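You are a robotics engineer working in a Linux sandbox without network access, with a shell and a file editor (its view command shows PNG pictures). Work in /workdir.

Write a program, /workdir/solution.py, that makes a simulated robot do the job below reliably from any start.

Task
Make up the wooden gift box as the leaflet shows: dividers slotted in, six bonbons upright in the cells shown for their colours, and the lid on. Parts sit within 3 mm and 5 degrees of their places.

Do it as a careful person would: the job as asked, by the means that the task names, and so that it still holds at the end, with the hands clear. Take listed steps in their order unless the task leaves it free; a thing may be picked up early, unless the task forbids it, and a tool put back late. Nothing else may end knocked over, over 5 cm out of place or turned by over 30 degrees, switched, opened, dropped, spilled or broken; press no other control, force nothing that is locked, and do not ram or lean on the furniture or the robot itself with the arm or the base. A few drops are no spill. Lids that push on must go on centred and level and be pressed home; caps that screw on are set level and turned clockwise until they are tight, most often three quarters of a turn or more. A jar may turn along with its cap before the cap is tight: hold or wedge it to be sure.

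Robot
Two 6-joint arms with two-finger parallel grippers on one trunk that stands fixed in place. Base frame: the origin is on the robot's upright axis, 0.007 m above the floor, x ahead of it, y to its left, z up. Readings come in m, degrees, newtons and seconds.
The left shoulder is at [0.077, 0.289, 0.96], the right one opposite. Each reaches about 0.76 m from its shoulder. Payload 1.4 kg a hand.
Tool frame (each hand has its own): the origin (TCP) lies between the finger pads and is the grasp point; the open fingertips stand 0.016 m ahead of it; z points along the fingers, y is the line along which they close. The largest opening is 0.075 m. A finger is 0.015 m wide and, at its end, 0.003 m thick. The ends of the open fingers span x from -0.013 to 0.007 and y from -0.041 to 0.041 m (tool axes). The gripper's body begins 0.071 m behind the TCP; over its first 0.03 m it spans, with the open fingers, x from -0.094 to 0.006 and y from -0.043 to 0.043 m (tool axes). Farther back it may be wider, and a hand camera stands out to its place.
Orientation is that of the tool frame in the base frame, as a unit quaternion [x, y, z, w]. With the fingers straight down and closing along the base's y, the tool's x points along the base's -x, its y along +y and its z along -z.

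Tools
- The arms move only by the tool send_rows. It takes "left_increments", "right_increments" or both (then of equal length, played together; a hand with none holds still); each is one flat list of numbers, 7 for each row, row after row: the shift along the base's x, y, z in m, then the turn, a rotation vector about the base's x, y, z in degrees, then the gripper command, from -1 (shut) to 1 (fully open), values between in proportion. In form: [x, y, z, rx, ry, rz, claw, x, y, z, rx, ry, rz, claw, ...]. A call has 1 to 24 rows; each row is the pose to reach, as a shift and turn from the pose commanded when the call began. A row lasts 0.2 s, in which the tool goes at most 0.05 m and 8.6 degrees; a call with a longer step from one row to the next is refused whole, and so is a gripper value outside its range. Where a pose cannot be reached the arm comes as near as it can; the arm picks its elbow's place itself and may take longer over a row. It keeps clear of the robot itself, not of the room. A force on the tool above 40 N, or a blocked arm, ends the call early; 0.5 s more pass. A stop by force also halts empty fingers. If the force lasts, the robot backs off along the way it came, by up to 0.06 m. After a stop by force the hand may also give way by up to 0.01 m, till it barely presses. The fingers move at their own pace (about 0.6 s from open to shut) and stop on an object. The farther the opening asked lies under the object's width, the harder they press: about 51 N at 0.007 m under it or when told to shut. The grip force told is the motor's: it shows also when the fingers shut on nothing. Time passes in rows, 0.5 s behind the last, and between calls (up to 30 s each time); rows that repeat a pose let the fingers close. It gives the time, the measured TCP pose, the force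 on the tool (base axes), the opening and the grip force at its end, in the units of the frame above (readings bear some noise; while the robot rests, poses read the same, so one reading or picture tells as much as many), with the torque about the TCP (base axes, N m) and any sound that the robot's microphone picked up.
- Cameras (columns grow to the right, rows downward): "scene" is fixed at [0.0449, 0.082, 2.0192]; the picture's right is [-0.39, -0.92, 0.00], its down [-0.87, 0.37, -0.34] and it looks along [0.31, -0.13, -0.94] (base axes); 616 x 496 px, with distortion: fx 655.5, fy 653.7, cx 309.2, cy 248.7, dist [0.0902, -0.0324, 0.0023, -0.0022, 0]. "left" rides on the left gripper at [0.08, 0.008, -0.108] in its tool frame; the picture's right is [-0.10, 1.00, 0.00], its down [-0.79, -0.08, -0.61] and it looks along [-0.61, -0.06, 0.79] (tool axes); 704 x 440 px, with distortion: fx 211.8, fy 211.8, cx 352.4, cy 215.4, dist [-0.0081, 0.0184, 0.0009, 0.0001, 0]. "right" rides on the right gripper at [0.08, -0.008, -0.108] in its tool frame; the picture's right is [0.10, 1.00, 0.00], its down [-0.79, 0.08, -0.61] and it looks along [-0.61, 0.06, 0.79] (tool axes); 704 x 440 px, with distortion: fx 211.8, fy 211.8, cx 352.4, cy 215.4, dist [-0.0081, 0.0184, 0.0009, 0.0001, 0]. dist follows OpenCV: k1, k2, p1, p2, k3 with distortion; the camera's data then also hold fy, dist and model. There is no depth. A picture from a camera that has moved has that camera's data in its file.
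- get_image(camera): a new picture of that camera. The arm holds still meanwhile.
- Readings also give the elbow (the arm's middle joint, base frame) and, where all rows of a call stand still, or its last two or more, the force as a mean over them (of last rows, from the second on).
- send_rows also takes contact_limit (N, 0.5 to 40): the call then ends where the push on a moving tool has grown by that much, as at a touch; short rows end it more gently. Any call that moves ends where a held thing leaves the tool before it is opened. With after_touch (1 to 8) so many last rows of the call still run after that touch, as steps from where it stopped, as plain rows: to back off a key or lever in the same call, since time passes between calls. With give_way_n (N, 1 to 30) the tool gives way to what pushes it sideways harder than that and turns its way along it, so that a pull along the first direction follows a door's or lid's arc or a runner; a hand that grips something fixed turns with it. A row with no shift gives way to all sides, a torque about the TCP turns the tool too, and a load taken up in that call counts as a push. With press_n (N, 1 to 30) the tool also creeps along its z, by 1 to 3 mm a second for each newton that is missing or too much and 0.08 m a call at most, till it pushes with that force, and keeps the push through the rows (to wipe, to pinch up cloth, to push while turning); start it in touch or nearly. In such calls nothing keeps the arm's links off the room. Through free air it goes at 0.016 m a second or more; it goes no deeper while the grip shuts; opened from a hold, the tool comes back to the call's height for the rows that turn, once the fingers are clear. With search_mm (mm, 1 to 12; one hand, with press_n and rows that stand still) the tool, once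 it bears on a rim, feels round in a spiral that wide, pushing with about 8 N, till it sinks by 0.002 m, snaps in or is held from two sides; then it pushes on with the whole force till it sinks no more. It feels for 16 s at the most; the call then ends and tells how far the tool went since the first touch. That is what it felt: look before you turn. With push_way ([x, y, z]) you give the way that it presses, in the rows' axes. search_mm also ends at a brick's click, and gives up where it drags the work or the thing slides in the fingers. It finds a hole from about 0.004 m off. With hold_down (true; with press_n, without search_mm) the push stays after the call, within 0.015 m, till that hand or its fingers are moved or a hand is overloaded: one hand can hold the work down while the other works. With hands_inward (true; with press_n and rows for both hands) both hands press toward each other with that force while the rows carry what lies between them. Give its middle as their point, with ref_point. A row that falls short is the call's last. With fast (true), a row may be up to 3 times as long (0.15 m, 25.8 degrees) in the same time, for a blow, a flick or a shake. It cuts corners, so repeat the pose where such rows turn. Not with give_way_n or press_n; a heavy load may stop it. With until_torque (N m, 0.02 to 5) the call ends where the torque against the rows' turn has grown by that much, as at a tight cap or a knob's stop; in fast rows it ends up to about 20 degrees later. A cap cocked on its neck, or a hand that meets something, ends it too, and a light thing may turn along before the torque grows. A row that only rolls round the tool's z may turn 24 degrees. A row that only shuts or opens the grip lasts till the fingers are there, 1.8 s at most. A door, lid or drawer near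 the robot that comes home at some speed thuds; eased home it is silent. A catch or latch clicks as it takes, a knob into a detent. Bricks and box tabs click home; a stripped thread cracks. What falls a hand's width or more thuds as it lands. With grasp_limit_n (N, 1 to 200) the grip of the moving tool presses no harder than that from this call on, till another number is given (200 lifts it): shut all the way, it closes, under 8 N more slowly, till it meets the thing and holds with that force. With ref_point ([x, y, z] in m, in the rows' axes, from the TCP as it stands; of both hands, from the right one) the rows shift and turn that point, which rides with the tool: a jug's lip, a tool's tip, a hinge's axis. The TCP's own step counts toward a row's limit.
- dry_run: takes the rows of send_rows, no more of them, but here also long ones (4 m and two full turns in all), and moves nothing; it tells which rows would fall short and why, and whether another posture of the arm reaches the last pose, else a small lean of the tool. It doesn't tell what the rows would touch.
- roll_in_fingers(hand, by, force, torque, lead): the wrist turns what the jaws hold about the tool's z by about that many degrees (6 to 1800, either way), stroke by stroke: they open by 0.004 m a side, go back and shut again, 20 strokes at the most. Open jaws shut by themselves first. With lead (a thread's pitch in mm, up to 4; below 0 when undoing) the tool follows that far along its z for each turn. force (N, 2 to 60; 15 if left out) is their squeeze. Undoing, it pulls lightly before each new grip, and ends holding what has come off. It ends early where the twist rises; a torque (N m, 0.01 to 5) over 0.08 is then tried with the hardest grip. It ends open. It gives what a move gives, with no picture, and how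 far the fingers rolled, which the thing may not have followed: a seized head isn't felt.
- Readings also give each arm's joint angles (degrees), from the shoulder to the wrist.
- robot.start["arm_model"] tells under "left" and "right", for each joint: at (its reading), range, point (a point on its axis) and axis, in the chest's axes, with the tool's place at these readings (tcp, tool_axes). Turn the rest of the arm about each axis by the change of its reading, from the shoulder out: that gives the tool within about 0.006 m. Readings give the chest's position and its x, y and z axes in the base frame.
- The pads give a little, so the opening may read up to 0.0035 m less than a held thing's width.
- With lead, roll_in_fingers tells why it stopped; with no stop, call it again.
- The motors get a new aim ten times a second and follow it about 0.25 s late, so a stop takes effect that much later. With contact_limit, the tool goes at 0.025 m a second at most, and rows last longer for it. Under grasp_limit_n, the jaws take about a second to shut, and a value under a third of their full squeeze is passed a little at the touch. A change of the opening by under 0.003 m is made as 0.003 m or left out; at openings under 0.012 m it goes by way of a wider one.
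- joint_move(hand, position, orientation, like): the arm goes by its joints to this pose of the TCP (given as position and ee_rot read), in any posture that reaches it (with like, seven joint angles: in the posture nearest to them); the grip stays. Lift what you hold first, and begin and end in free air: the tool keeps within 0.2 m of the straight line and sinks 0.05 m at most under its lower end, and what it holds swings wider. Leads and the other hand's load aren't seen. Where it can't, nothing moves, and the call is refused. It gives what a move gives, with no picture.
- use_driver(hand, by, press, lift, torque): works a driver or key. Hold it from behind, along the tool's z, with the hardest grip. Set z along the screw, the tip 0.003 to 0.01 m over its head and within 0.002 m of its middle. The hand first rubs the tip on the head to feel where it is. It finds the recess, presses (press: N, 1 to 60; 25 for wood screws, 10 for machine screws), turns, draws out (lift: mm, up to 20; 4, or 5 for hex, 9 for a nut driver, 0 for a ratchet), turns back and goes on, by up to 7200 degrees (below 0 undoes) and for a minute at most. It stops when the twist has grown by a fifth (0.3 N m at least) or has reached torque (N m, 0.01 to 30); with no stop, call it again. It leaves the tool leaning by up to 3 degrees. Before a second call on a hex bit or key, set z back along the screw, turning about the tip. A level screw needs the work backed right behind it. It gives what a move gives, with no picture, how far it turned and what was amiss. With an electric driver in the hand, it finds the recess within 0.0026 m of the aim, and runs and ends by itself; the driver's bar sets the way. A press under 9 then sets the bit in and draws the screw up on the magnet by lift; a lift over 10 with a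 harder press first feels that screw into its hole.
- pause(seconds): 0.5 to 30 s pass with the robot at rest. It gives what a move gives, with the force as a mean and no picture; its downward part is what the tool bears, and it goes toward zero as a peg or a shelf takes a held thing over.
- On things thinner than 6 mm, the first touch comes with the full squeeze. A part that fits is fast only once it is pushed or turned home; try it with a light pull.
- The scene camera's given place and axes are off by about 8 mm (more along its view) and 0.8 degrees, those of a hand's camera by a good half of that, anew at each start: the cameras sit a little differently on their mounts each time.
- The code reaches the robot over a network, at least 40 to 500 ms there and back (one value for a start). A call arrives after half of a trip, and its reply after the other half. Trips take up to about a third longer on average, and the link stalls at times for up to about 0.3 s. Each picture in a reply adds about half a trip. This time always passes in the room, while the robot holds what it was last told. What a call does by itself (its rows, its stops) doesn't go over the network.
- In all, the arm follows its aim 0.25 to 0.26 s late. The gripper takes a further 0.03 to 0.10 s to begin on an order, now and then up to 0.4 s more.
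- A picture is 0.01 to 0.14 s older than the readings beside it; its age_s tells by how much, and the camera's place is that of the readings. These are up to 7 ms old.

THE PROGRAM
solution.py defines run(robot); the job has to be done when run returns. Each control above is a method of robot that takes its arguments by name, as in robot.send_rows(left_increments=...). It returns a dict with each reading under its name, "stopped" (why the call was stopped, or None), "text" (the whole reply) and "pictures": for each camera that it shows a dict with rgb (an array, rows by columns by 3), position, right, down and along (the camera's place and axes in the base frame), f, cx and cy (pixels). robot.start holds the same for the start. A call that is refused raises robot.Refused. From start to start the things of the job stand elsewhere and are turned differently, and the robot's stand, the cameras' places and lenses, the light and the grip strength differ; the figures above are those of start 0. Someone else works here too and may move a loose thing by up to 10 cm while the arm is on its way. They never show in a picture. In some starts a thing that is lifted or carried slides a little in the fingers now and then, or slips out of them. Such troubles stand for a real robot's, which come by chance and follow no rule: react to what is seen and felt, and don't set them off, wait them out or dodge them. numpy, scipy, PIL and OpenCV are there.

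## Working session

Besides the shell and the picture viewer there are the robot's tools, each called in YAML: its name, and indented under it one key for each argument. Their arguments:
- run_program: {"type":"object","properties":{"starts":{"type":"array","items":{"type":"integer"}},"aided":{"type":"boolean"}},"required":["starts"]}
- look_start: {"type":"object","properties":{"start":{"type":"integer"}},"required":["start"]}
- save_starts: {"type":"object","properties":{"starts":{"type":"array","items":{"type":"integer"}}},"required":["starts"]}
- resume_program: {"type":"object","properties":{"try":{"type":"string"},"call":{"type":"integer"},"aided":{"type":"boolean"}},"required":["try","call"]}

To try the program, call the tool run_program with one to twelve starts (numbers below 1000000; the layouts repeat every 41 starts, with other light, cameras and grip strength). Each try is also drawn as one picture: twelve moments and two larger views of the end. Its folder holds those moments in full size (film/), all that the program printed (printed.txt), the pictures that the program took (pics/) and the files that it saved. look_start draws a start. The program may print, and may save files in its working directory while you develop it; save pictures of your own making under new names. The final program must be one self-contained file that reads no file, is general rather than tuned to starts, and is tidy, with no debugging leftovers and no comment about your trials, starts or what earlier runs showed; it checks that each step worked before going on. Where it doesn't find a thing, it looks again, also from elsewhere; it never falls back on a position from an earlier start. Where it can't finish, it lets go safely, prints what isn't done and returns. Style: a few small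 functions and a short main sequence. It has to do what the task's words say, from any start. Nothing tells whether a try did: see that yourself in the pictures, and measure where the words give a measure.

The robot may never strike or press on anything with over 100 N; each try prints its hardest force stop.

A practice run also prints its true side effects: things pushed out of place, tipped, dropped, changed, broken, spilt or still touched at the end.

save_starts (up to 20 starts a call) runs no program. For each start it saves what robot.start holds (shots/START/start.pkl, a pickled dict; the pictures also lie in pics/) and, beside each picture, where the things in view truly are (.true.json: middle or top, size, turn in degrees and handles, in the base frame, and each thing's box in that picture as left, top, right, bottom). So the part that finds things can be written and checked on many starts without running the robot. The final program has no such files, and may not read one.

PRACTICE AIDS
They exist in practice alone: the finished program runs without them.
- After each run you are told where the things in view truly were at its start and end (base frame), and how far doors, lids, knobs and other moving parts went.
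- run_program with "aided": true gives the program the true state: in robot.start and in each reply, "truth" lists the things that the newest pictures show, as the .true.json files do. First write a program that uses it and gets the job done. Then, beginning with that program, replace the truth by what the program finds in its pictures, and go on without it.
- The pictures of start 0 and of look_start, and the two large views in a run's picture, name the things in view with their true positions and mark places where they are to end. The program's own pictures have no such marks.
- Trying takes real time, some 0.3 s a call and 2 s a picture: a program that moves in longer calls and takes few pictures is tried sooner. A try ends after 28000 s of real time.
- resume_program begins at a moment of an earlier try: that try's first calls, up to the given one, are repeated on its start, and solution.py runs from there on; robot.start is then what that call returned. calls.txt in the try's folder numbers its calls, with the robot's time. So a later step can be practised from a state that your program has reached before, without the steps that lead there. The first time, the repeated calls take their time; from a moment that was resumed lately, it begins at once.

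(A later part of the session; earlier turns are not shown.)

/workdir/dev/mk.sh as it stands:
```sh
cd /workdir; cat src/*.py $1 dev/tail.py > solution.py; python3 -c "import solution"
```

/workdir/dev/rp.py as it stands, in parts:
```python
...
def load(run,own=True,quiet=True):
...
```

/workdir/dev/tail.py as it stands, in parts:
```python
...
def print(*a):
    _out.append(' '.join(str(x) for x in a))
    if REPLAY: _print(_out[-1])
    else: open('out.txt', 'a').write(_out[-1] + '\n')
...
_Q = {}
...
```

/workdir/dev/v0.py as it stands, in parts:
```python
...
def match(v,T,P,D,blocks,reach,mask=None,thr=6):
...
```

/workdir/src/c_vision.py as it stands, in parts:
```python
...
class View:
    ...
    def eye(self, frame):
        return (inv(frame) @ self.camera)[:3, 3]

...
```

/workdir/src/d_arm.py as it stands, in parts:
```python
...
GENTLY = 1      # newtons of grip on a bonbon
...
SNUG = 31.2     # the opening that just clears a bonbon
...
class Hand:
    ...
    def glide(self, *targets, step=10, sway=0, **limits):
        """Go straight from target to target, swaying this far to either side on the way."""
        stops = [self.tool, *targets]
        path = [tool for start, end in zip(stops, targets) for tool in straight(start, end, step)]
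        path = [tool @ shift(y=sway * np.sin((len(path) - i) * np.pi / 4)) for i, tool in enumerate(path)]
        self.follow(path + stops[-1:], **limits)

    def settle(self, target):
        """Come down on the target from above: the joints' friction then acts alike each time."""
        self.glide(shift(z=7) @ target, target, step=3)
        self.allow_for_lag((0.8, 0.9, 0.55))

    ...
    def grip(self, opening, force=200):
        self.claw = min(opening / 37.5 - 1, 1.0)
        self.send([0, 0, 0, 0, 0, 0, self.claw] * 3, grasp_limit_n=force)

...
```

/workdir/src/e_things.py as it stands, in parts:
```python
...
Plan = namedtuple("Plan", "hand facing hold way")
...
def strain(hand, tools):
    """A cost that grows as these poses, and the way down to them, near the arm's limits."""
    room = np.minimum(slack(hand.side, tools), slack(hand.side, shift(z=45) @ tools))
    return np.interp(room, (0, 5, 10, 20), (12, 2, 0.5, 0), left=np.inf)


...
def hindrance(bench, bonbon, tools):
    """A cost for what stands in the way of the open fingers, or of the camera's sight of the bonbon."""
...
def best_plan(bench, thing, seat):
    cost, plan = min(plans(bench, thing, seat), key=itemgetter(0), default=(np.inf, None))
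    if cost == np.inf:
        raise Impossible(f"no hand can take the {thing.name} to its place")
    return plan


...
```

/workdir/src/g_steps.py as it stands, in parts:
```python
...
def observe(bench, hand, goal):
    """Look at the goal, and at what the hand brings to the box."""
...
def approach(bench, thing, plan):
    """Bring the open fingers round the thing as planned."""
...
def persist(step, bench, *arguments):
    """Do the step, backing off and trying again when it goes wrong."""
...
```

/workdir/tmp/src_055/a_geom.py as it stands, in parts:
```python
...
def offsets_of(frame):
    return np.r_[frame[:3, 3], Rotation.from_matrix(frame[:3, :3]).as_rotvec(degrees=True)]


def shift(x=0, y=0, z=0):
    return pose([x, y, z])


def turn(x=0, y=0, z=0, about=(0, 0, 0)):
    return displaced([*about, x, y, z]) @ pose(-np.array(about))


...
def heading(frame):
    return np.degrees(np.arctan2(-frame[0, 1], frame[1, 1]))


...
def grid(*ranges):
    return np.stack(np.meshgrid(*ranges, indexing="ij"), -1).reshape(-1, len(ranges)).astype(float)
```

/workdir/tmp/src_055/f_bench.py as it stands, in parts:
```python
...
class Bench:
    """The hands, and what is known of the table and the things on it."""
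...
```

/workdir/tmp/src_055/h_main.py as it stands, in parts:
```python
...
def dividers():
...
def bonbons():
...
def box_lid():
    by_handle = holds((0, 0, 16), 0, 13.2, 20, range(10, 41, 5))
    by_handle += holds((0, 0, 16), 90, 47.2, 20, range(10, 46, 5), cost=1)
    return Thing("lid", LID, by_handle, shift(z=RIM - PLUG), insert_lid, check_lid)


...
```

run_program:
  starts: [291,292,293,295,296]
  aided: true

```text
start 291: the program ran to its end; ended at 1425 s after 594 calls; force stops 0; side effects: none; picture: runs/058_start291/film.png
truly, at the start (base frame, m): wooden gift box middle [0.562, -0.027, 0.767], turned 174.0 degrees; long divider middle [0.451, 0.264, 0.768], turned 6.0 degrees; short divider middle [0.455, 0.224, 0.768], turned 6.0 degrees; short divider middle [0.459, 0.184, 0.768], turned 6.0 degrees; brown bonbon middle [0.35, -0.123, 0.763], turned 86.0 degrees; purple bonbon middle [0.407, -0.127, 0.763], turned 86.0 degrees; green bonbon middle [0.403, -0.185, 0.763], turned 86.0 degrees; orange bonbon middle [0.465, -0.131, 0.763], turned 86.0 degrees; pink bonbon middle [0.461, -0.189, 0.763], turned 86.0 degrees; white bonbon middle [0.519, -0.193, 0.763], turned 86.0 degrees; gift box lid middle [0.61, 0.178, 0.761], turned -120.0 degrees; slat rack middle [0.455, 0.224, 0.756], turned -84.0 degrees; yellow bonbon middle [0.345, -0.181, 0.763], turned 86.0 degrees; bonbon dish middle [0.434, -0.158, 0.751], turned -94.0 degrees
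truly, at the end (base frame, m): wooden gift box middle [0.433, 0.029, 0.767], turned -88.0 degrees; gift box lid middle [0.433, 0.03, 0.794], turned -88.0 degrees; yellow bonbon middle [0.345, -0.181, 0.763], turned 86.0 degrees; slat rack middle [0.455, 0.225, 0.756], turned -84.0 degrees; bonbon dish middle [0.434, -0.158, 0.751], turned -94.0 degrees; blue bonbon middle [0.523, -0.136, 0.763], turned 86.0 degrees
 pink bonbon 2.2, orange bonbon 0.9, white bonbon 0.3, purple bonbon 1.4, lid 0.5
END calls 594 pics 196 t 1425.2 cpu 97

start 292: the program ran to its end; ended at 1444 s after 637 calls; force stops 0; side effects: none; picture: runs/058_start292/film.png
truly, at the start (base frame, m): wooden gift box middle [0.311, 0.053, 0.755], turned -44.0 degrees; long divider middle [0.338, 0.277, 0.756], turned -18.0 degrees; short divider middle [0.326, 0.239, 0.756], turned -18.0 degrees; short divider middle [0.313, 0.201, 0.756], turned -18.0 degrees; brown bonbon middle [0.31, -0.164, 0.751], turned 97.0 degrees; purple bonbon middle [0.368, -0.157, 0.751], turned 97.0 degrees; green bonbon middle [0.375, -0.214, 0.751], turned 97.0 degrees; orange bonbon middle [0.425, -0.149, 0.751], turned 97.0 degrees; pink bonbon middle [0.432, -0.207, 0.751], turned 97.0 degrees; white bonbon middle [0.49, -0.199, 0.751], turned 97.0 degrees; gift box lid middle [0.493, 0.142, 0.749], turned 110.0 degrees; slat rack middle [0.326, 0.239, 0.744], turned -108.0 degrees; yellow bonbon middle [0.317, -0.221, 0.751], turned 97.0 degrees; bonbon dish middle [0.4, -0.182, 0.739], turned -83.0 degrees; blue bonbon middle [0.483, -0.142, 0.751], turned 97.0 degrees
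truly, at the end (base frame, m): wooden gift box middle [0.295, 0.05, 0.755], turned -44.0 degrees; gift box lid middle [0.295, 0.049, 0.783], turned 136.0 degrees; slat rack middle [0.326, 0.239, 0.744], turned -107.0 degrees; yellow bonbon middle [0.317, -0.221, 0.751], turned 97.0 degrees; bonbon dish middle [0.4, -0.182, 0.739], turned -83.0 degrees; price rail middle [0.569, 0.586, 0.761], turned 2.0 degrees; cross brace middle [0.568, 0.632, 0.767], turned 2.0 degrees; blue bonbon middle [0.483, -0.142, 0.751], turned 97.0 degrees; header sign middle [0.566, 0.678, 0.78], turned 2.0 degrees; board rack middle [0.566, 0.678, 0.747], turned -88.0 degrees
pink bonbon 0.9, orange bonbon 0.8, white bonbon 0.4, purple bonbon 0.8, lid 0.6
END calls 637 pics 208 t 1443.9 cpu 104

start 293: the program ran to its end; ended at 182 s after 66 calls; force stops 0; side effects: none; picture: runs/058_start293/film.png
truly, at the start (base frame, m): wooden gift box middle [0.384, 0.113, 0.759], turned 172.0 degrees; long divider middle [0.278, 0.37, 0.76], turned -11.0 degrees; short divider middle [0.271, 0.33, 0.76], turned -11.0 degrees; short divider middle [0.263, 0.291, 0.76], turned -11.0 degrees; brown bonbon middle [0.314, -0.033, 0.756], turned 94.0 degrees; purple bonbon middle [0.372, -0.03, 0.756], turned 94.0 degrees; green bonbon middle [0.375, -0.088, 0.756], turned 94.0 degrees; orange bonbon middle [0.43, -0.026, 0.756], turned 94.0 degrees; pink bonbon middle [0.433, -0.084, 0.756], turned 94.0 degrees; white bonbon middle [0.491, -0.081, 0.756], turned 94.0 degrees; gift box lid middle [0.5, 0.367, 0.754], turned 80.0 degrees; slat rack middle [0.271, 0.33, 0.748], turned -101.0 degrees; yellow bonbon middle [0.317, -0.091, 0.756], turned 94.0 degrees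; bonbon dish middle [0.402, -0.057, 0.743], turned -86.0 degrees; blue bonbon middle [0.488, -0.023, 0.756], turned 94.0 degrees
truly, at the end (base frame, m): wooden gift box middle [0.374, 0.116, 0.759], turned 172.0 degrees; long divider middle [0.374, 0.116, 0.753], turned -8.0 degrees; short divider middle [0.38, 0.2, 0.741], turned -37.0 degrees; short divider middle [0.263, 0.29, 0.76], turned -11.0 degrees; brown bonbon middle [0.314, -0.033, 0.756], turned 94.0 degrees; purple bonbon middle [0.372, -0.03, 0.756], turned 94.0 degrees; green bonbon middle [0.375, -0.088, 0.756], turned 94.0 degrees; orange bonbon middle [0.43, -0.026, 0.756], turned 94.0 degrees; pink bonbon middle [0.433, -0.084, 0.756], turned 94.0 degrees; white bonbon middle [0.491, -0.081, 0.756], turned 94.0 degrees; gift box lid middle [0.5, 0.367, 0.754], turned 80.0 degrees; slat rack middle [0.27, 0.33, 0.748], turned -101.0 degrees; yellow bonbon middle [0.317, -0.091, 0.756], turned 94.0 degrees; bonbon dish middle [0.402, -0.057, 0.743], turned -86.0 degrees; price rail middle [0.584, 0.695, 0.765], turned 2.0 degrees
n bonbon, brown bonbon, pink bonbon, orange bonbon, white bonbon, purple bonbon, lid
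END calls 66 pics 24 t 182.3 cpu 55

start 295: the program ran to its end; ended at 1305 s after 592 calls; force stops 0; side effects: bonbon matcha broken; picture: runs/058_start295/film.png
truly, at the start (base frame, m): wooden gift box middle [0.486, 0.084, 0.752], turned 103.0 degrees; long divider middle [0.417, 0.318, 0.753], turned 9.0 degrees; short divider middle [0.423, 0.279, 0.753], turned 9.0 degrees; short divider middle [0.43, 0.239, 0.753], turned 9.0 degrees; brown bonbon middle [0.474, -0.076, 0.749], turned 80.0 degrees; purple bonbon middle [0.532, -0.087, 0.749], turned 80.0 degrees; green bonbon middle [0.521, -0.144, 0.749], turned 80.0 degrees; orange bonbon middle [0.589, -0.097, 0.749], turned 80.0 degrees; pink bonbon middle [0.578, -0.154, 0.749], turned 80.0 degrees; white bonbon middle [0.635, -0.164, 0.749], turned 80.0 degrees; gift box lid middle [0.562, 0.304, 0.747], turned -93.0 degrees; slat rack middle [0.423, 0.279, 0.741], turned -81.0 degrees; yellow bonbon middle [0.464, -0.133, 0.749], turned 80.0 degrees
truly, at the end (base frame, m): wooden gift box middle [0.392, 0.095, 0.752], turned 91.0 degrees; gift box lid middle [0.392, 0.096, 0.78], turned 91.0 degrees; slat rack middle [0.424, 0.279, 0.741], turned -81.0 degrees; yellow bonbon middle [0.464, -0.133, 0.749], turned 80.0 degrees; bonbon dish middle [0.555, -0.12, 0.736], turned -100.0 degrees
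 pink bonbon 0.9, orange bonbon 0.7, white bonbon 1.9, purple bonbon 1.3, lid 0.6
END calls 592 pics 199 t 1304.5 cpu 96

start 296: the program ran to its end; ended at 1428 s after 630 calls; force stops 0; side effects: bonbon mango broken; picture: runs/058_start296/film.png
truly, at the start (base frame, m): wooden gift box middle [0.482, 0.089, 0.753], turned -174.0 degrees; long divider middle [0.338, 0.274, 0.754], turned -6.0 degrees; short divider middle [0.334, 0.235, 0.754], turned -6.0 degrees; short divider middle [0.33, 0.195, 0.754], turned -6.0 degrees; brown bonbon middle [0.382, -0.104, 0.749], turned 85.0 degrees; purple bonbon middle [0.44, -0.109, 0.749], turned 85.0 degrees; green bonbon middle [0.435, -0.167, 0.749], turned 85.0 degrees; orange bonbon middle [0.498, -0.114, 0.749], turned 85.0 degrees; pink bonbon middle [0.493, -0.172, 0.749], turned 85.0 degrees; white bonbon middle [0.55, -0.177, 0.749], turned 85.0 degrees; gift box lid middle [0.493, 0.281, 0.747], turned 91.0 degrees; slat rack middle [0.334, 0.235, 0.742], turned -96.0 degrees; yellow bonbon middle [0.377, -0.162, 0.749], turned 85.0 degrees; bonbon dish middle [0.466, -0.141, 0.737], turned -95.0 degrees; blue bonbon middle [0.555, -0.12, 0.749], turned 85.0 degrees
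truly, at the end (base frame, m): wooden gift box middle [0.474, 0.098, 0.753], turned -175.0 degrees; gift box lid middle [0.473, 0.097, 0.78], turned -175.0 degrees; slat rack middle [0.334, 0.234, 0.742], turned -96.0 degrees; yellow bonbon middle [0.377, -0.162, 0.749], turned 85.0 degrees; bonbon dish middle [0.466, -0.141, 0.737], turned -95.0 degrees; price rail middle [0.631, 0.614, 0.759], turned 1.0 degrees; cross brace middle [0.63, 0.66, 0.764], turned 1.0 degrees
pink bonbon 0.4, orange bonbon 0.4, white bonbon 1.0, purple bonbon 1.0, lid 0.9
END calls 630 pics 221 t 1428.1 cpu 101
```

```bash
cd /workdir && dev/r 058; grep -h SCALE runs/058_start295/out.txt | awk '{printf "%s %s; ", substr($2,1,2), $4}'; echo; cat > dev/t137.py <<'E'
"""grip sequences for bonbons"""
import glob,sys,pickle,re,numpy as np
for d in sorted(d for a in sys.argv[1].split(',') for d in glob.glob(f'/workdir/runs/{a}*')):
    start,log=pickle.load(open(d+'/log.pkl','rb'));P=[(int(m[1]),m[2],m[3]) for l in open(d+'/out.txt') for m in [re.match(r' PICK #(\d+) (\w+) (\w+)',l)] if m]
    for (a,c,k),(b,_,_) in zip(P,P[1:]+[(len(log),0,0)]):
        if k!='bonbon' or sys.argv[2:] and c not in sys.argv[2:]: continue
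        s=[]
        for n in range(a,b):
            name,kw,o=log[n]
            if name!='send_rows': continue
            h='left' if 'left_increments' in kw else 'right'
            if kw[h+'_increments'][6]<-.99: s.append('%s%.1f/%.1f'%('#%d:'%(n+1) if 'grasp_limit_n' in kw else '',o[h+'_gripper_width']*1e3,o[h+'_grip_force'])+('F%d'%o[h+'_wrist_force'][2] if abs(o[h+'_wrist_force'][2])>3.5 else ''))
        print(d[-3:],c[:2],' '.join(s))
E
python3 dev/t137.py 058_start295 green; python3 dev/t137.py 058_start296 orange; tail -12 runs/058_start293/out.txt | cut -c1-250
```

```text
058_start291 CARRY box [566 -33 -6] [450 10 -90]; gr171 4.6/4.6; ..br246 4.9/5.6; ...pi320 2.2/2.2; or352 5.5/5.9; ...pi397 2.2/2.4; .wh436 4.8/4.6; ...pi491 2.2/2.4; .....pi552 2.2/2.2; ...li592 0.5/1.0
058_start292 gr141 5.3/5.8; .sh176 0.3/0.4 TILT3; .br209 2.2/1.6; pi237 3.0/2.6; ....or317 4.1/4.0; ..br367 2.6/1.6; .....wh454 2.3/2.5; ......pu544 2.5/2.3; .......li635 0.6/1.0
058_start293 !left hand was stopped: stopped in row 6 (l#62; Stopping, as the short divider has fallen, and only an uprig
058_start295 CARRY box [489 80 102] [410 80 89]; gr167 5.8/6.1; ..br241 3.8/3.1; ...pi321 6.1/5.8; .....or402 4.8/4.4; .............li589 0.6/1.0
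058_start296 gr146 2.8/3.3; ..br216 2.8/1.9; ...pi292 2.5/2.6; ....or373 3.1/3.8; .....wh470 2.3/2.4; .sh509 2.1/0.1 TILT3; .....pu552 3.1/3.3; .sh585 2.4/0.1; ......li628 0.9/1.4
gr 1.036; br 1.03; pi 0.979; or 0.972; wh 0.979; pu 0.979; 
295 gr #139:26.5/5.4 #141:25.5/5.6 #143:25.2/3.3 #147:25.2/5.1 #149:25.8/3.3 25.8/2.8 25.8/2.9 25.8/3.3 25.8/2.7 25.8/2.7 25.8/2.7
295 gr #177:25.5/3.8 25.5/3.4 25.5/4.0 25.5/3.1 25.5/3.5 25.5/3.6 25.5/4.0 25.5/3.6
296 or #345:23.8/15.5 #347:24.8/3.4 #351:25.4/2.2 25.4/2.7 25.4/2.6 25.4/2.6 25.4/2.3 25.4/2.3 25.4/2.4
296 or #386:25.1/4.5 #388:25.4/2.6 25.4/2.4 25.4/2.6 25.4/2.2 25.4/2.8 25.4/2.9 25.4/2.5 25.4/2.2 25.4/2.2
  #45 [ 0.9  0.1 25.8 -0.1 -4.2  0.1] T[ 0.  0. 27.] 4 q 0.99 0.80 slid [ 0.4 -0.4  0.2] F1 w1.9
  #48 [ 0.9  0.2 -0.5  0.3 -0.1  0. ] T[0. 0. 0.] 0 q 0.99 0.67 slid [ 0.4 -0.4  0.2] F3 w1.9
  #52 box [ -47.1  -14.6   49.7    7.1    0.6 -165.2] q 1.00 F [-2  1  0] z -0.0
 SEAT #52 long divider 0.0 [ 0. -0.  0. -0.  0.  0.] T[0. 0. 0.] 0 0.00
 PICK #52 short divider left at [282.1 326.  744. ] tilt 5 yaw -12 to yaw -100 roll 0
  #55 short divider [-0.   1.3 23.4  0.   0.2  0.1] q 0.93 F [0 0 1] z 12.5
  #58 short divider [-0.2  0.5  0.   0.2  0.1  0.2] q 0.87 F [0 0 0] z 12.5
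   #62 TEXT ["left joints allow a turn about the tool's z of: [60.0, -180.0]", 'stopped in row 6 (left hand): the held thing left the tool; the commanded pose is now the measured one']
Trying again: the left hand was stopped: stopped in row 6 (left hand): the held thing left the tool; the commanded pose is now the measured one
 BACK #62
Stopping, as the short divider has fallen, and only an upright one can be taken. Not in place: short divider, short divider, green bonbon, brown bonbon, pink bonbon, orange bonbon, white bonbon, purple bonbon, lid
END calls 66 pics 24 t 182.3 cpu 55
```

```bash
cd /workdir && cat > dev/t138.py <<'E'
import glob,sys,pickle,re,numpy as np
R=[]
for d in sorted(d for a in sys.argv[1:] for d in glob.glob(f'/workdir/runs/{a}*')):
    try: start,log=pickle.load(open(d+'/log.pkl','rb'))
    except: continue
    P=[]
    for l in open(d+'/out.txt'):
        m=re.match(r' PICK #(\d+) (\w+) (\w+) .*tilt (\S+) .*roll (\S+)',l)
        if m: P.append(dict(a=int(m[1]),c=m[2],kind=m[3],k=1,tilt=abs(float(m[4])),roll=abs(float(m[5])),first=m[2] not in [p['c'] for p in P]))
        if l.startswith(' SCALE'): P[-1]['k']=float(l.split()[-1])
    for p,q in zip(P,P[1:]+[dict(a=len(log))]):
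        if p['kind']!='bonbon' or p['c']=='tipped': continue
        i=0
        for n in range(p['a'],q['a']):
            name,kw,o=log[n]
            if name!='send_rows': continue
            h='left' if 'left_increments' in kw else 'right'
            if kw[h+'_increments'][6]<-.99 and 'grasp_limit_n' in kw and log[n-1][1].get('grasp_limit_n')==200:
                b=log[n-1][2];R.append(dict(p,run=d[14:17]+'_'+d[-3:],n=n+1,i=i,w=o[h+'_gripper_width']*1e3,f=o[h+'_grip_force'],w0=b[h+'_gripper_width']*1e3,f0=b[h+'_grip_force'],dt=o['t']-b['t'],F=o[h+'_wrist_force']));i+=1
if __name__=='__main__':
    f=np.array([r['f'] for r in R]);print(len(R),np.histogram(f,[0,1,2,3,4,4.5,5,5.5,6,7,9,99])[0])
    for r in R:
        if r['f']>5.2: print(r['run'],r['n'],r['c'][:2],'k',r['k'],'i',r['i'],'first' if r['first'] else 're','t%d r%d'%(r['tilt'],r['roll']),'%.1f/%.1f -> %.1f/%.1f dt %.1f'%(r['w0'],r['f0'],r['w'],r['f'],r['dt']),r['F'])
    print('dt',np.percentile([r['dt'] for r in R],[1,10,50,90,99]))
E
python3 dev/t138.py 03 04 05
```

```text
842 [ 13 115 232 242  89  87  43  18   1   0   2]
036_174 273 wh k 1 i 0 re t15 r0 31.9/0.1 -> 27.1/5.4 dt 2.0 [-0.9, -0.1, 1.2]
036_181 143 br k 1 i 0 first t15 r0 30.6/0.1 -> 27.5/5.6 dt 1.8 [0.1, 0.8, -0.4]
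036_183 272 wh k 1 i 0 first t30 r8 30.6/0.1 -> 27.6/5.4 dt 1.5 [-4.3, -2.5, 0.9]
036_204 399 pu k 1 i 0 re t15 r8 32.3/0.0 -> 27.4/5.7 dt 2.0 [-0.8, 0.2, -0.2]
036_204 545 pi k 1 i 0 re t15 r8 32.0/0.1 -> 26.7/5.6 dt 2.0 [-1.5, 0.4, 1.6]
040_207 139 br k 1 i 0 first t15 r0 30.8/0.2 -> 27.7/5.4 dt 1.9 [0.8, -1.0, 2.5]
040_207 234 wh k 1 i 0 first t20 r0 30.8/0.0 -> 27.7/5.3 dt 1.7 [-0.5, -0.1, 2.7]
040_209 186 pi k 1 i 0 first t15 r8 30.4/0.1 -> 25.9/20.8 dt 1.4 [0.9, 0.5, 0.4]
040_209 251 wh k 1 i 2 first t15 r0 30.7/0.1 -> 27.5/5.4 dt 1.5 [0.3, 0.4, 1.2]
040_210 172 br k 1 i 3 first t15 r0 30.5/0.0 -> 27.5/5.5 dt 1.6 [-0.8, -0.8, -0.3]
040_210 218 or k 1 i 0 first t15 r8 30.5/0.0 -> 27.0/5.6 dt 2.1 [-0.2, -0.7, 0.8]
040_211 134 br k 1 i 1 first t15 r0 30.6/0.1 -> 27.2/5.7 dt 2.0 [-1.1, 0.7, 5.9]
040_211 137 br k 1 i 2 first t15 r0 30.2/0.0 -> 27.2/5.3 dt 2.1 [-0.3, 0.5, 3.8]
044_216 360 pi k 1 i 2 first t15 r8 30.7/0.1 -> 27.6/5.3 dt 1.6 [0.6, -0.1, 0.0]
044_216 476 pu k 1 i 1 re t15 r8 30.7/0.0 -> 27.8/5.3 dt 1.5 [1.9, 0.1, 1.6]
045_239 228 pi k 1 i 0 first t15 r8 30.9/0.1 -> 27.7/5.4 dt 1.8 [3.8, -2.8, 0.1]
045_241 522 wh k 1 i 0 re t20 r0 30.4/6.5 -> 30.8/5.5 dt 1.7 [3.2, 1.2, 1.2]
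045_241 524 wh k 1 i 1 re t20 r0 30.4/7.0 -> 30.0/5.7 dt 1.6 [-0.9, -1.1, 0.1]
050_261 178 gr k 1 i 0 re t10 r8 30.8/0.2 -> 28.0/5.5 dt 1.7 [-2.1, 1.4, 1.2]
051_261 490 gr k 1 i 0 re t15 r8 30.2/0.1 -> 26.6/5.6 dt 2.1 [-0.1, 1.0, 0.7]
051_261 492 gr k 1 i 1 re t15 r8 31.6/0.2 -> 26.0/5.9 dt 2.2 [-0.6, 0.0, 0.3]
051_261 494 gr k 1 i 2 re t15 r8 31.1/0.0 -> 26.0/5.4 dt 2.1 [-2.3, 2.0, 1.0]
051_262 129 gr k 1 i 3 first t15 r8 30.9/0.0 -> 27.6/5.3 dt 1.4 [-0.3, 1.6, 0.4]
051_262 131 gr k 1 i 4 first t15 r8 30.6/0.0 -> 27.6/5.6 dt 1.5 [-0.4, 2.0, -0.4]
051_263 771 pu k 1 i 0 re t15 r8 31.4/0.1 -> 26.5/5.6 dt 1.7 [-0.2, -0.1, 3.8]
053_267 318 wh k 1 i 1 first t15 r0 30.8/0.1 -> 27.7/5.4 dt 1.4 [-0.4, 0.1, 2.6]
053_275 184 br k 1 i 1 first t15 r0 31.0/0.0 -> 27.6/5.4 dt 1.5 [-2.1, -0.8, 0.0]
053_275 186 br k 1 i 2 first t15 r0 30.7/0.0 -> 27.6/5.3 dt 1.4 [0.5, -0.5, -0.7]
056_280 155 br k 1 i 0 first t15 r0 30.7/0.1 -> 24.8/5.6 dt 1.8 [-1.3, -0.8, 0.0]
056_280 257 or k 1 i 0 first t15 r8 31.0/0.0 -> 28.0/5.6 dt 1.3 [1.1, -1.8, 0.0]
057_292 131 gr k 1 i 0 re t15 r8 31.4/0.1 -> 25.4/5.6 dt 2.1 [-0.5, -0.5, 2.5]
058_291 144 gr k 1.036 i 2 first t20 r8 30.9/0.1 -> 27.9/6.0 dt 1.6 [0.4, 0.0, 0.4]
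058_292 122 gr k 1.036 i 0 first t15 r8 31.0/0.2 -> 27.9/5.5 dt 1.4 [-0.1, -0.2, 1.4]
058_295 139 gr k 1.036 i 0 first t25 r8 30.9/0.1 -> 26.5/5.4 dt 2.0 [-0.5, 0.3, 1.5]
058_295 141 gr k 1.036 i 1 first t25 r8 31.6/0.1 -> 25.5/5.6 dt 2.0 [-0.3, -0.2, 0.4]
058_296 345 or k 0.972 i 0 first t25 r8 31.7/0.2 -> 23.8/15.5 dt 2.2 [2.7, -2.9, 2.6]
dt [1.2 1.4 1.5 1.8 2.1]
```

```bash
cd /workdir && ls dev/x*.py; grep -l "grip(" dev/x*.py | while read f; do echo "== $f"; head -32 $f | cut -c1-200; done 2>/dev/null | head -120; python3 dev/t137.py 057_start292,051_start261 green | cut -c1-200
```

```text
dev/x1.py
dev/x10.py
dev/x2.py
dev/x3.py
dev/x4.py
dev/x5.py
dev/x6.py
dev/x7.py
dev/x8.py
dev/x9.py
dev/x_clear.py
dev/xlib.py
== dev/x1.py


def run(robot):
    bench = Bench(robot, leaflet())
    persist(survey, bench)
    for name in ('purple', 'green', 'pink', 'orange', 'brown'):
      try:
        part = [p for p in bench.parts if name in p.name][0]
        plan = best_plan(bench.hands, part, part.pose)
        hand = plan.hand; hand.hold, hand.grasp = plan.hold, inv(plan.hold.tool); _Q['facing'] = plan.facing
        hand.grip(44)
        for i in range(2):
            bench.go(hand, part.pose @ shift(z=24) @ plan.facing @ plan.hold.tool)
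            bench.find(hand.look(), part)
        steer(bench, hand, part, plan.facing, (2, 2, 2, 3, 3, 3))
        o = []
        for i in range(25):
            for k in range(8):
                hand.grip(31)
                if abs(hand.opening - 31) < 0.45: break
                hand.grip(35)
            w = hand.opening; hand.grip(0, 1); a, f = hand.opening, REC.last[hand.name + '_grip_force']
            hand.grip(44, 1)
            print('EXP', name, k, w, a, f)
      except Trouble as e: print('BAD', name, e)
      hand.grip(44)
      hand.glide(shift(z=45) @ hand.tool)
== dev/x2.py


def run(robot):
    h = Hand(robot, 'right', -1)
    for limit in (1, 200):
        for seq in ([44, 32, 32, 32, 33, 33, 34, 34, 35, 36, 37, 38, 39, 40, 39, 38, 37, 36, 35, 34, 33, 32, 31, 30], [20, 30, 30, 20, 30.4, 30.4, 20, 30.8, 30.8, 20, 31.2, 31.2, 20, 31.6, 31.6, 20, 3
            o = []
            for w in seq:
                h.grip(w, limit); o.append('%g:%.1f' % (w, h.opening))
            print('EXP', limit, *o)
== dev/x7.py


_pick0, _dropped = pick, set()
def pick(bench, thing, plan):
    _pick0(bench, thing, plan)
    if thing.round and thing.name not in _dropped:
        _dropped.add(thing.name); hand = plan.hand; _rng = np.random.default_rng(int(hand.reading[0, 3] * 10) + REC.n)
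        share = _rng.uniform(0, 1.05)
        goal = (bench.box.pose @ thing.seat)[:3, 3]
        x, y, _ = hand.tool[:3, 3] + share * (goal - hand.tool[:3, 3])
        tilt = np.degrees(np.arcsin(plan.hold.tool[0, 2]))
        for _ in range(300):
            tool = hand_pose(x, y, bench.table + 62, _rng.uniform(-110, 110), _rng.choice([-25, 55]))
            if slack(hand.side, tool) > 3: break
        else: tool = pose([x, y, bench.table + 76], hand.tool[:3, :3])
        bench.go(hand, tool, 90)
        hand.grip(40, GENTLY); hand.grip(0, GENTLY)
        print(' DROP', thing.name, '%.2f' % share)
        raise Trouble("test drop")
== dev/x_clear.py


def run(robot):
    bench = Bench(robot, leaflet())
    persist(survey, bench); make_room(bench)
    for part in bench.parts[:3]: install(bench, part)
    for part in bench.parts[4], bench.parts[6]:
        plan = best_plan(bench.hands, part, bench.box.pose @ part.seat)
        hand, seat = plan.hand, part.seat @ plan.way
        hand.hold, hand.grasp = plan.hold, inv(plan.hold.tool)
        wall = np.sign(round(seat[:2, 3] @ seat[:2, 1]))
        hand.grip(26)
        bench.go(hand, bench.box.pose @ shift(z=49) @ seat @ inv(hand.grasp)); observe(bench, hand, bench.box)
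        for ln, yaw in (4, 0), (0, 0), (8, 0), (4, 6), (4, 12), (4, -6), (0, 12), (4, 18):
            S = seat @ shift(y=0.4 * wall) @ turn(x=ln * wall, about=(0, 0, 8)) @ turn(z=yaw * wall)
            with suppress(Trouble):
                steer(bench, hand, bench.box, shift(z=22) @ S, (2.5, 1.3, 3, 3, 3, 3))
                steer(bench, hand, bench.box, shift(z=1.8) @ S, (1.5, 1.5, 1.5, 3, 3, 3))
            w = []
            hand.grip(45, 1); w.append(hand.opening)
            hand.grip(45, 3); w.append(hand.opening)
            with suppress(Trouble): observe(bench, hand, bench.box)
            tool = inv(bench.box.pose @ seat @ shift(z=-FLOOR)) @ hand.tool; cl = []
            for side, top in ((wall, 40), (-wall, 23)):
                pts = moved(tool, along([(a, b) for c in [finger_corners(hand.opening, side)] for a, b in list(zip(c, c[1:])) + [(c[0], c[4]), (c[0], c[3])]], step=.1)[0])
                cl.append(20.95 - (pts[pts[:, 2] < top, 1] * side).max())
            print(' CLEAR', REC.n, ln, yaw, np.array(w), np.array(cl + [sum(cl)]), offsets_of(inv(bench.box.pose @ S) @ hand.tool @ hand.grasp))
            hand.grip(26)
            hand.glide(shift(z=25) @ hand.tool)
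    stand_clear(bench)
261 gr #125:28.3/1.3 28.3/1.7 28.3/2.2 28.3/1.7 #130:0.0/24.5 #131:0.0/24.4 0.0/23.9 0.0/24.2
261 gr #215:28.3/3.7 28.3/4.0 28.3/3.5 28.3/3.7 28.3/4.5 28.3/3.7 28.3/4.2 28.3/4.2 28.3/3.8
261 gr #490:26.6/5.6 #492:26.0/5.9 #494:26.0/5.4 #496:26.3/4.7 #498:26.3/5.1 26.3/5.4 26.3/5.1 26.3/5.7 26.3/5.0 26.3/4.7
292 gr #118:27.2/1.3 17.0/0.1 0.0/9.7 #121:0.0/10.4 0.0/10.4
292 gr #131:25.4/5.6 #133:26.2/3.7 26.2/3.9 26.2/4.0 26.2/4.6 26.2/4.2 26.2/3.8 26.2/4.2F4 26.3/5.5F5 26.6/4.8F5 26.8/5.3F6
292 gr #167:27.4/2.7 27.4/2.8 27.4/2.9 27.4/2.7 27.4/3.0 27.4/3.3 27.4/3.4
```

```bash
cd /workdir && cat > dev/x11.py <<'E'


def run(robot):
    bench = Bench(robot, [*dividers(), *bonbons(), box_lid()])
    persist(survey, bench); rng = np.random.default_rng(int(bench.table * 100))
    for part in bench.bonbons:
        all_holds = part.holds
        for roll in rng.permutation(3):
            part.holds = all_holds[7 * roll:7 * roll + 7]
            try:
                plan = best_plan(bench, part, part.pose) if 0 else min((Plan(h, turn(z=a), hold, np.eye(4)) for h in bench.hands for hold in part.holds for a in range(0, 360, 15)), key=lambda p: strain(p.hand, part.pose @ p.facing @ p.hold.tool) + p.hold.cost + abs(heading(part.pose @ p.facing @ p.hold.tool)) / 200 + hindrance(bench, part, np.array([part.pose @ p.facing @ p.hold.tool]))[0])
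                hand = plan.hand; _Q['facing'] = plan.facing
                approach(bench, part, plan)
                for i, (x, z) in enumerate(rng.permutation(grid([-2.5, 0, 2.5], [1.5, 0, -1.5, -3, -4.5]))):
                    hand.grip(44, GENTLY)
                    hand.settle(part.pose @ plan.facing @ shift(x, 0, z - 0.6) @ plan.hold.tool)
                    if i % 4 == 0: observe(bench, hand, part)
                    e = offsets_of(inv(part.pose @ plan.facing) @ hand.tool @ hand.grasp)
                    for k in range(2):
                        hand.grip(SNUG); w, t = hand.opening, REC.t
                        hand.grip(0, GENTLY)
                        print(' EXP', part.name[:2], roll, k, '%.1f %.1f %.1f %.1f %.1f %.1f %.2f' % (*e[:3], w, hand.opening, hand.squeeze, REC.t - t))
            except (Trouble, Impossible) as e: print(' BAD', part.name, e)
            hand.grip(44, GENTLY)
            with suppress(Trouble): hand.glide(shift(z=45) @ hand.tool)
E
sh dev/mk.sh dev/x11.py
```

```text
(no output)
```

run_program:
  starts: [291,292,293,294,296]

```text
start 291: the program ran to its end; ended at 2682 s after 1439 calls; force stops 4, the hardest at 43 N; side effects: bonbon blueberry broken; bonbon matcha broken; bonbon mango broken; bonbon strawberry broken; bonbon vanilla broken; picture: runs/059_start291/film.png
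truly, at the start (base frame, m): wooden gift box middle [0.562, -0.027, 0.767], turned 174.0 degrees; long divider middle [0.451, 0.264, 0.768], turned 6.0 degrees; short divider middle [0.455, 0.224, 0.768], turned 6.0 degrees; short divider middle [0.459, 0.184, 0.768], turned 6.0 degrees; brown bonbon middle [0.35, -0.123, 0.763], turned 86.0 degrees; purple bonbon middle [0.407, -0.127, 0.763], turned 86.0 degrees; green bonbon middle [0.403, -0.185, 0.763], turned 86.0 degrees; orange bonbon middle [0.465, -0.131, 0.763], turned 86.0 degrees; pink bonbon middle [0.461, -0.189, 0.763], turned 86.0 degrees; white bonbon middle [0.519, -0.193, 0.763], turned 86.0 degrees; gift box lid middle [0.61, 0.178, 0.761], turned -120.0 degrees; slat rack middle [0.455, 0.224, 0.756], turned -84.0 degrees; yellow bonbon middle [0.345, -0.181, 0.763], turned 86.0 degrees; bonbon dish middle [0.434, -0.158, 0.751], turned -94.0 degrees
truly, at the end (base frame, m): wooden gift box middle [0.572, -0.02, 0.767], turned 174.0 degrees; long divider middle [0.451, 0.264, 0.768], turned 6.0 degrees; short divider middle [0.455, 0.224, 0.768], turned 6.0 degrees; short divider middle [0.459, 0.184, 0.768], turned 6.0 degrees; brown bonbon middle [0.385, -0.13, 0.763], turned 104.0 degrees; purple bonbon middle [0.427, -0.123, 0.763], turned 100.0 degrees; green bonbon middle [0.409, -0.179, 0.763], turned 84.0 degrees; orange bonbon middle [0.511, -0.101, 0.763], turned 103.0 degrees; pink bonbon middle [0.457, -0.168, 0.763], turned 79.0 degrees; white bonbon middle [0.543, -0.177, 0.763], turned 99.0 degrees; gift box lid middle [0.61, 0.178, 0.761], turned -120.0 degrees; bonbon dish middle [0.438, -0.149, 0.751], turned -90.0 degrees; yellow bonbon middle [0.35, -0.18, 0.763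], turned 90.0 degrees; blue bonbon middle [0.543, -0.13, 0.763], turned 114.0 degrees; slat rack middle [0.455, 0.224, 0.756], turned -84.0 degrees; gift box leaflet middle [0.836, 0.017, 0.879], turned -104.0 degrees
END calls 1439 pics 119 t 2681.5 cpu 74

start 292: the program ran to its end; ended at 2234 s after 1302 calls; force stops 0; side effects: bonbon dark broken; bonbon mango broken; bonbon strawberry broken; picture: runs/059_start292/film.png
truly, at the start (base frame, m): wooden gift box middle [0.311, 0.053, 0.755], turned -44.0 degrees; long divider middle [0.338, 0.277, 0.756], turned -18.0 degrees; short divider middle [0.326, 0.239, 0.756], turned -18.0 degrees; short divider middle [0.313, 0.201, 0.756], turned -18.0 degrees; brown bonbon middle [0.31, -0.164, 0.751], turned 97.0 degrees; purple bonbon middle [0.368, -0.157, 0.751], turned 97.0 degrees; green bonbon middle [0.375, -0.214, 0.751], turned 97.0 degrees; orange bonbon middle [0.425, -0.149, 0.751], turned 97.0 degrees; pink bonbon middle [0.432, -0.207, 0.751], turned 97.0 degrees; white bonbon middle [0.49, -0.199, 0.751], turned 97.0 degrees; gift box lid middle [0.493, 0.142, 0.749], turned 110.0 degrees; slat rack middle [0.326, 0.239, 0.744], turned -108.0 degrees; yellow bonbon middle [0.317, -0.221, 0.751], turned 97.0 degrees; bonbon dish middle [0.4, -0.182, 0.739], turned -83.0 degrees; blue bonbon middle [0.483, -0.142, 0.751], turned 97.0 degrees
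truly, at the end (base frame, m): wooden gift box middle [0.311, 0.053, 0.755], turned -44.0 degrees; long divider middle [0.338, 0.277, 0.756], turned -18.0 degrees; short divider middle [0.326, 0.239, 0.756], turned -18.0 degrees; short divider middle [0.313, 0.201, 0.756], turned -18.0 degrees; brown bonbon middle [0.336, -0.192, 0.751], turned 93.0 degrees; purple bonbon middle [0.378, -0.183, 0.751], turned 82.0 degrees; green bonbon middle [0.396, -0.227, 0.751], turned 89.0 degrees; orange bonbon middle [0.432, -0.194, 0.748], turned 88.0 degrees; pink bonbon middle [0.424, -0.251, 0.751], turned 121.0 degrees; white bonbon middle [0.494, -0.245, 0.751], turned 82.0 degrees; gift box lid middle [0.493, 0.142, 0.749], turned 110.0 degrees; bonbon dish middle [0.401, -0.217, 0.739], turned -92.0 degrees; yellow bonbon middle [0.313, -0.243, 0.751], turned 88.0 degrees; blue bonbon middle [0.488, -0.189, 0.751], turned 89.0 degrees; slat rack middle [0.326, 0.239, 0.744], turned -108.0 degrees; price rail middle [0.569, 0.586, 0.761], turned 2.0 degrees
END calls 1302 pics 98 t 2233.9 cpu 76

start 293: the program ran to its end; ended at 1981 s after 963 calls; force stops 3, the hardest at 43 N; side effects: bonbon dark broken; bonbon lemon broken; bonbon blueberry broken; bonbon matcha broken; picture: runs/059_start293/film.png
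truly, at the start (base frame, m): wooden gift box middle [0.384, 0.113, 0.759], turned 172.0 degrees; long divider middle [0.278, 0.37, 0.76], turned -11.0 degrees; short divider middle [0.271, 0.33, 0.76], turned -11.0 degrees; short divider middle [0.263, 0.291, 0.76], turned -11.0 degrees; brown bonbon middle [0.314, -0.033, 0.756], turned 94.0 degrees; purple bonbon middle [0.372, -0.03, 0.756], turned 94.0 degrees; green bonbon middle [0.375, -0.088, 0.756], turned 94.0 degrees; orange bonbon middle [0.43, -0.026, 0.756], turned 94.0 degrees; pink bonbon middle [0.433, -0.084, 0.756], turned 94.0 degrees; white bonbon middle [0.491, -0.081, 0.756], turned 94.0 degrees; gift box lid middle [0.5, 0.367, 0.754], turned 80.0 degrees; slat rack middle [0.271, 0.33, 0.748], turned -101.0 degrees; yellow bonbon middle [0.317, -0.091, 0.756], turned 94.0 degrees; bonbon dish middle [0.402, -0.057, 0.743], turned -86.0 degrees; blue bonbon middle [0.488, -0.023, 0.756], turned 94.0 degrees
truly, at the end (base frame, m): wooden gift box middle [0.384, 0.113, 0.759], turned 172.0 degrees; long divider middle [0.278, 0.37, 0.76], turned -11.0 degrees; short divider middle [0.271, 0.33, 0.76], turned -11.0 degrees; short divider middle [0.263, 0.291, 0.76], turned -11.0 degrees; brown bonbon middle [0.33, -0.088, 0.752], turned 93.0 degrees; purple bonbon middle [0.376, -0.063, 0.756], turned 100.0 degrees; green bonbon middle [0.388, -0.125, 0.751], turned 100.0 degrees; orange bonbon middle [0.447, -0.034, 0.756], turned 103.0 degrees; pink bonbon middle [0.437, -0.101, 0.756], turned 97.0 degrees; white bonbon middle [0.495, -0.094, 0.756], turned 97.0 degrees; gift box lid middle [0.5, 0.367, 0.754], turned 80.0 degrees; bonbon dish middle [0.405, -0.076, 0.743], turned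 -83.0 degrees; yellow bonbon middle [0.323, -0.121, 0.752], turned 90.0 degrees; blue bonbon middle [0.488, -0.036, 0.756], turned 97.0 degrees
END calls 963 pics 134 t 1980.8 cpu 60

start 294: the program ran to its end; ended at 2452 s after 1268 calls; force stops 6, the hardest at 45 N; side effects: bonbon dark broken; bonbon blueberry broken; bonbon matcha broken; bonbon mango broken; bonbon strawberry broken; bonbon vanilla broken; picture: runs/059_start294/film.png
truly, at the start (base frame, m): wooden gift box middle [0.538, 0.07, 0.752], turned -147.0 degrees; long divider middle [0.348, 0.242, 0.753], turned 28.0 degrees; short divider middle [0.367, 0.206, 0.753], turned 28.0 degrees; short divider middle [0.386, 0.171, 0.753], turned 28.0 degrees; brown bonbon middle [0.328, -0.072, 0.749], turned 83.0 degrees; purple bonbon middle [0.386, -0.079, 0.749], turned 83.0 degrees; green bonbon middle [0.379, -0.136, 0.749], turned 83.0 degrees; orange bonbon middle [0.444, -0.086, 0.749], turned 83.0 degrees; pink bonbon middle [0.436, -0.144, 0.749], turned 83.0 degrees; white bonbon middle [0.494, -0.151, 0.749], turned 83.0 degrees; gift box lid middle [0.575, 0.323, 0.747], turned 81.0 degrees; yellow bonbon middle [0.321, -0.129, 0.749], turned 83.0 degrees; bonbon dish middle [0.411, -0.111, 0.736], turned -97.0 degrees; slat rack middle [0.367, 0.206, 0.741], turned -62.0 degrees; blue bonbon middle [0.501, -0.094, 0.749], turned 83.0 degrees
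truly, at the end (base frame, m): wooden gift box middle [0.538, 0.07, 0.752], turned -147.0 degrees; long divider middle [0.348, 0.242, 0.753], turned 28.0 degrees; short divider middle [0.367, 0.206, 0.753], turned 28.0 degrees; short divider middle [0.386, 0.171, 0.753], turned 28.0 degrees; brown bonbon middle [0.341, -0.074, 0.749], turned 76.0 degrees; purple bonbon middle [0.409, -0.079, 0.749], turned 78.0 degrees; green bonbon middle [0.39, -0.131, 0.749], turned 79.0 degrees; orange bonbon middle [0.454, -0.082, 0.749], turned 76.0 degrees; pink bonbon middle [0.436, -0.144, 0.749], turned 68.0 degrees; white bonbon middle [0.503, -0.15, 0.749], turned 79.0 degrees; gift box lid middle [0.575, 0.323, 0.747], turned 81.0 degrees; bonbon dish middle [0.416, -0.109, 0.736], turned -97.0 degrees; blue bonbon middle [0.506, -0.09, 0.749], turned 83.0 degrees; yellow bonbon middle [0.326, -0.127, 0.749], turned 83.0 degrees; slat rack middle [0.367, 0.206, 0.741], turned -62.0 degrees; gift box leaflet middle [0.777, 0.011, 0.865], turned -107.0 degrees
END calls 1268 pics 105 t 2451.7 cpu 70

start 296: the program ran to its end; ended at 2359 s after 1275 calls; force stops 0; side effects: bonbon dark broken; bonbon blueberry broken; bonbon matcha broken; bonbon mango broken; bonbon vanilla broken; picture: runs/059_start296/film.png
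truly, at the start (base frame, m): wooden gift box middle [0.482, 0.089, 0.753], turned -174.0 degrees; long divider middle [0.338, 0.274, 0.754], turned -6.0 degrees; short divider middle [0.334, 0.235, 0.754], turned -6.0 degrees; short divider middle [0.33, 0.195, 0.754], turned -6.0 degrees; brown bonbon middle [0.382, -0.104, 0.749], turned 85.0 degrees; purple bonbon middle [0.44, -0.109, 0.749], turned 85.0 degrees; green bonbon middle [0.435, -0.167, 0.749], turned 85.0 degrees; orange bonbon middle [0.498, -0.114, 0.749], turned 85.0 degrees; pink bonbon middle [0.493, -0.172, 0.749], turned 85.0 degrees; white bonbon middle [0.55, -0.177, 0.749], turned 85.0 degrees; gift box lid middle [0.493, 0.281, 0.747], turned 91.0 degrees; slat rack middle [0.334, 0.235, 0.742], turned -96.0 degrees; yellow bonbon middle [0.377, -0.162, 0.749], turned 85.0 degrees; bonbon dish middle [0.466, -0.141, 0.737], turned -95.0 degrees; blue bonbon middle [0.555, -0.12, 0.749], turned 85.0 degrees
truly, at the end (base frame, m): wooden gift box middle [0.482, 0.089, 0.753], turned -174.0 degrees; long divider middle [0.338, 0.274, 0.754], turned -6.0 degrees; short divider middle [0.334, 0.235, 0.754], turned -6.0 degrees; short divider middle [0.33, 0.195, 0.754], turned -6.0 degrees; brown bonbon middle [0.4, -0.099, 0.749], turned 78.0 degrees; purple bonbon middle [0.453, -0.095, 0.749], turned 79.0 degrees; green bonbon middle [0.444, -0.162, 0.749], turned 79.0 degrees; orange bonbon middle [0.515, -0.1, 0.749], turned 83.0 degrees; pink bonbon middle [0.505, -0.165, 0.749], turned 75.0 degrees; white bonbon middle [0.552, -0.162, 0.749], turned 93.0 degrees; gift box lid middle [0.493, 0.281, 0.747], turned 91.0 degrees; bonbon dish middle [0.471, -0.136, 0.737], turned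 -95.0 degrees; yellow bonbon middle [0.382, -0.159, 0.749], turned 85.0 degrees; blue bonbon middle [0.56, -0.112, 0.749], turned 86.0 degrees; slat rack middle [0.334, 0.235, 0.742], turned -96.0 degrees; gift box leaflet middle [0.764, 0.161, 0.865], turned -84.0 degrees
END calls 1275 pics 111 t 2358.7 cpu 66
```

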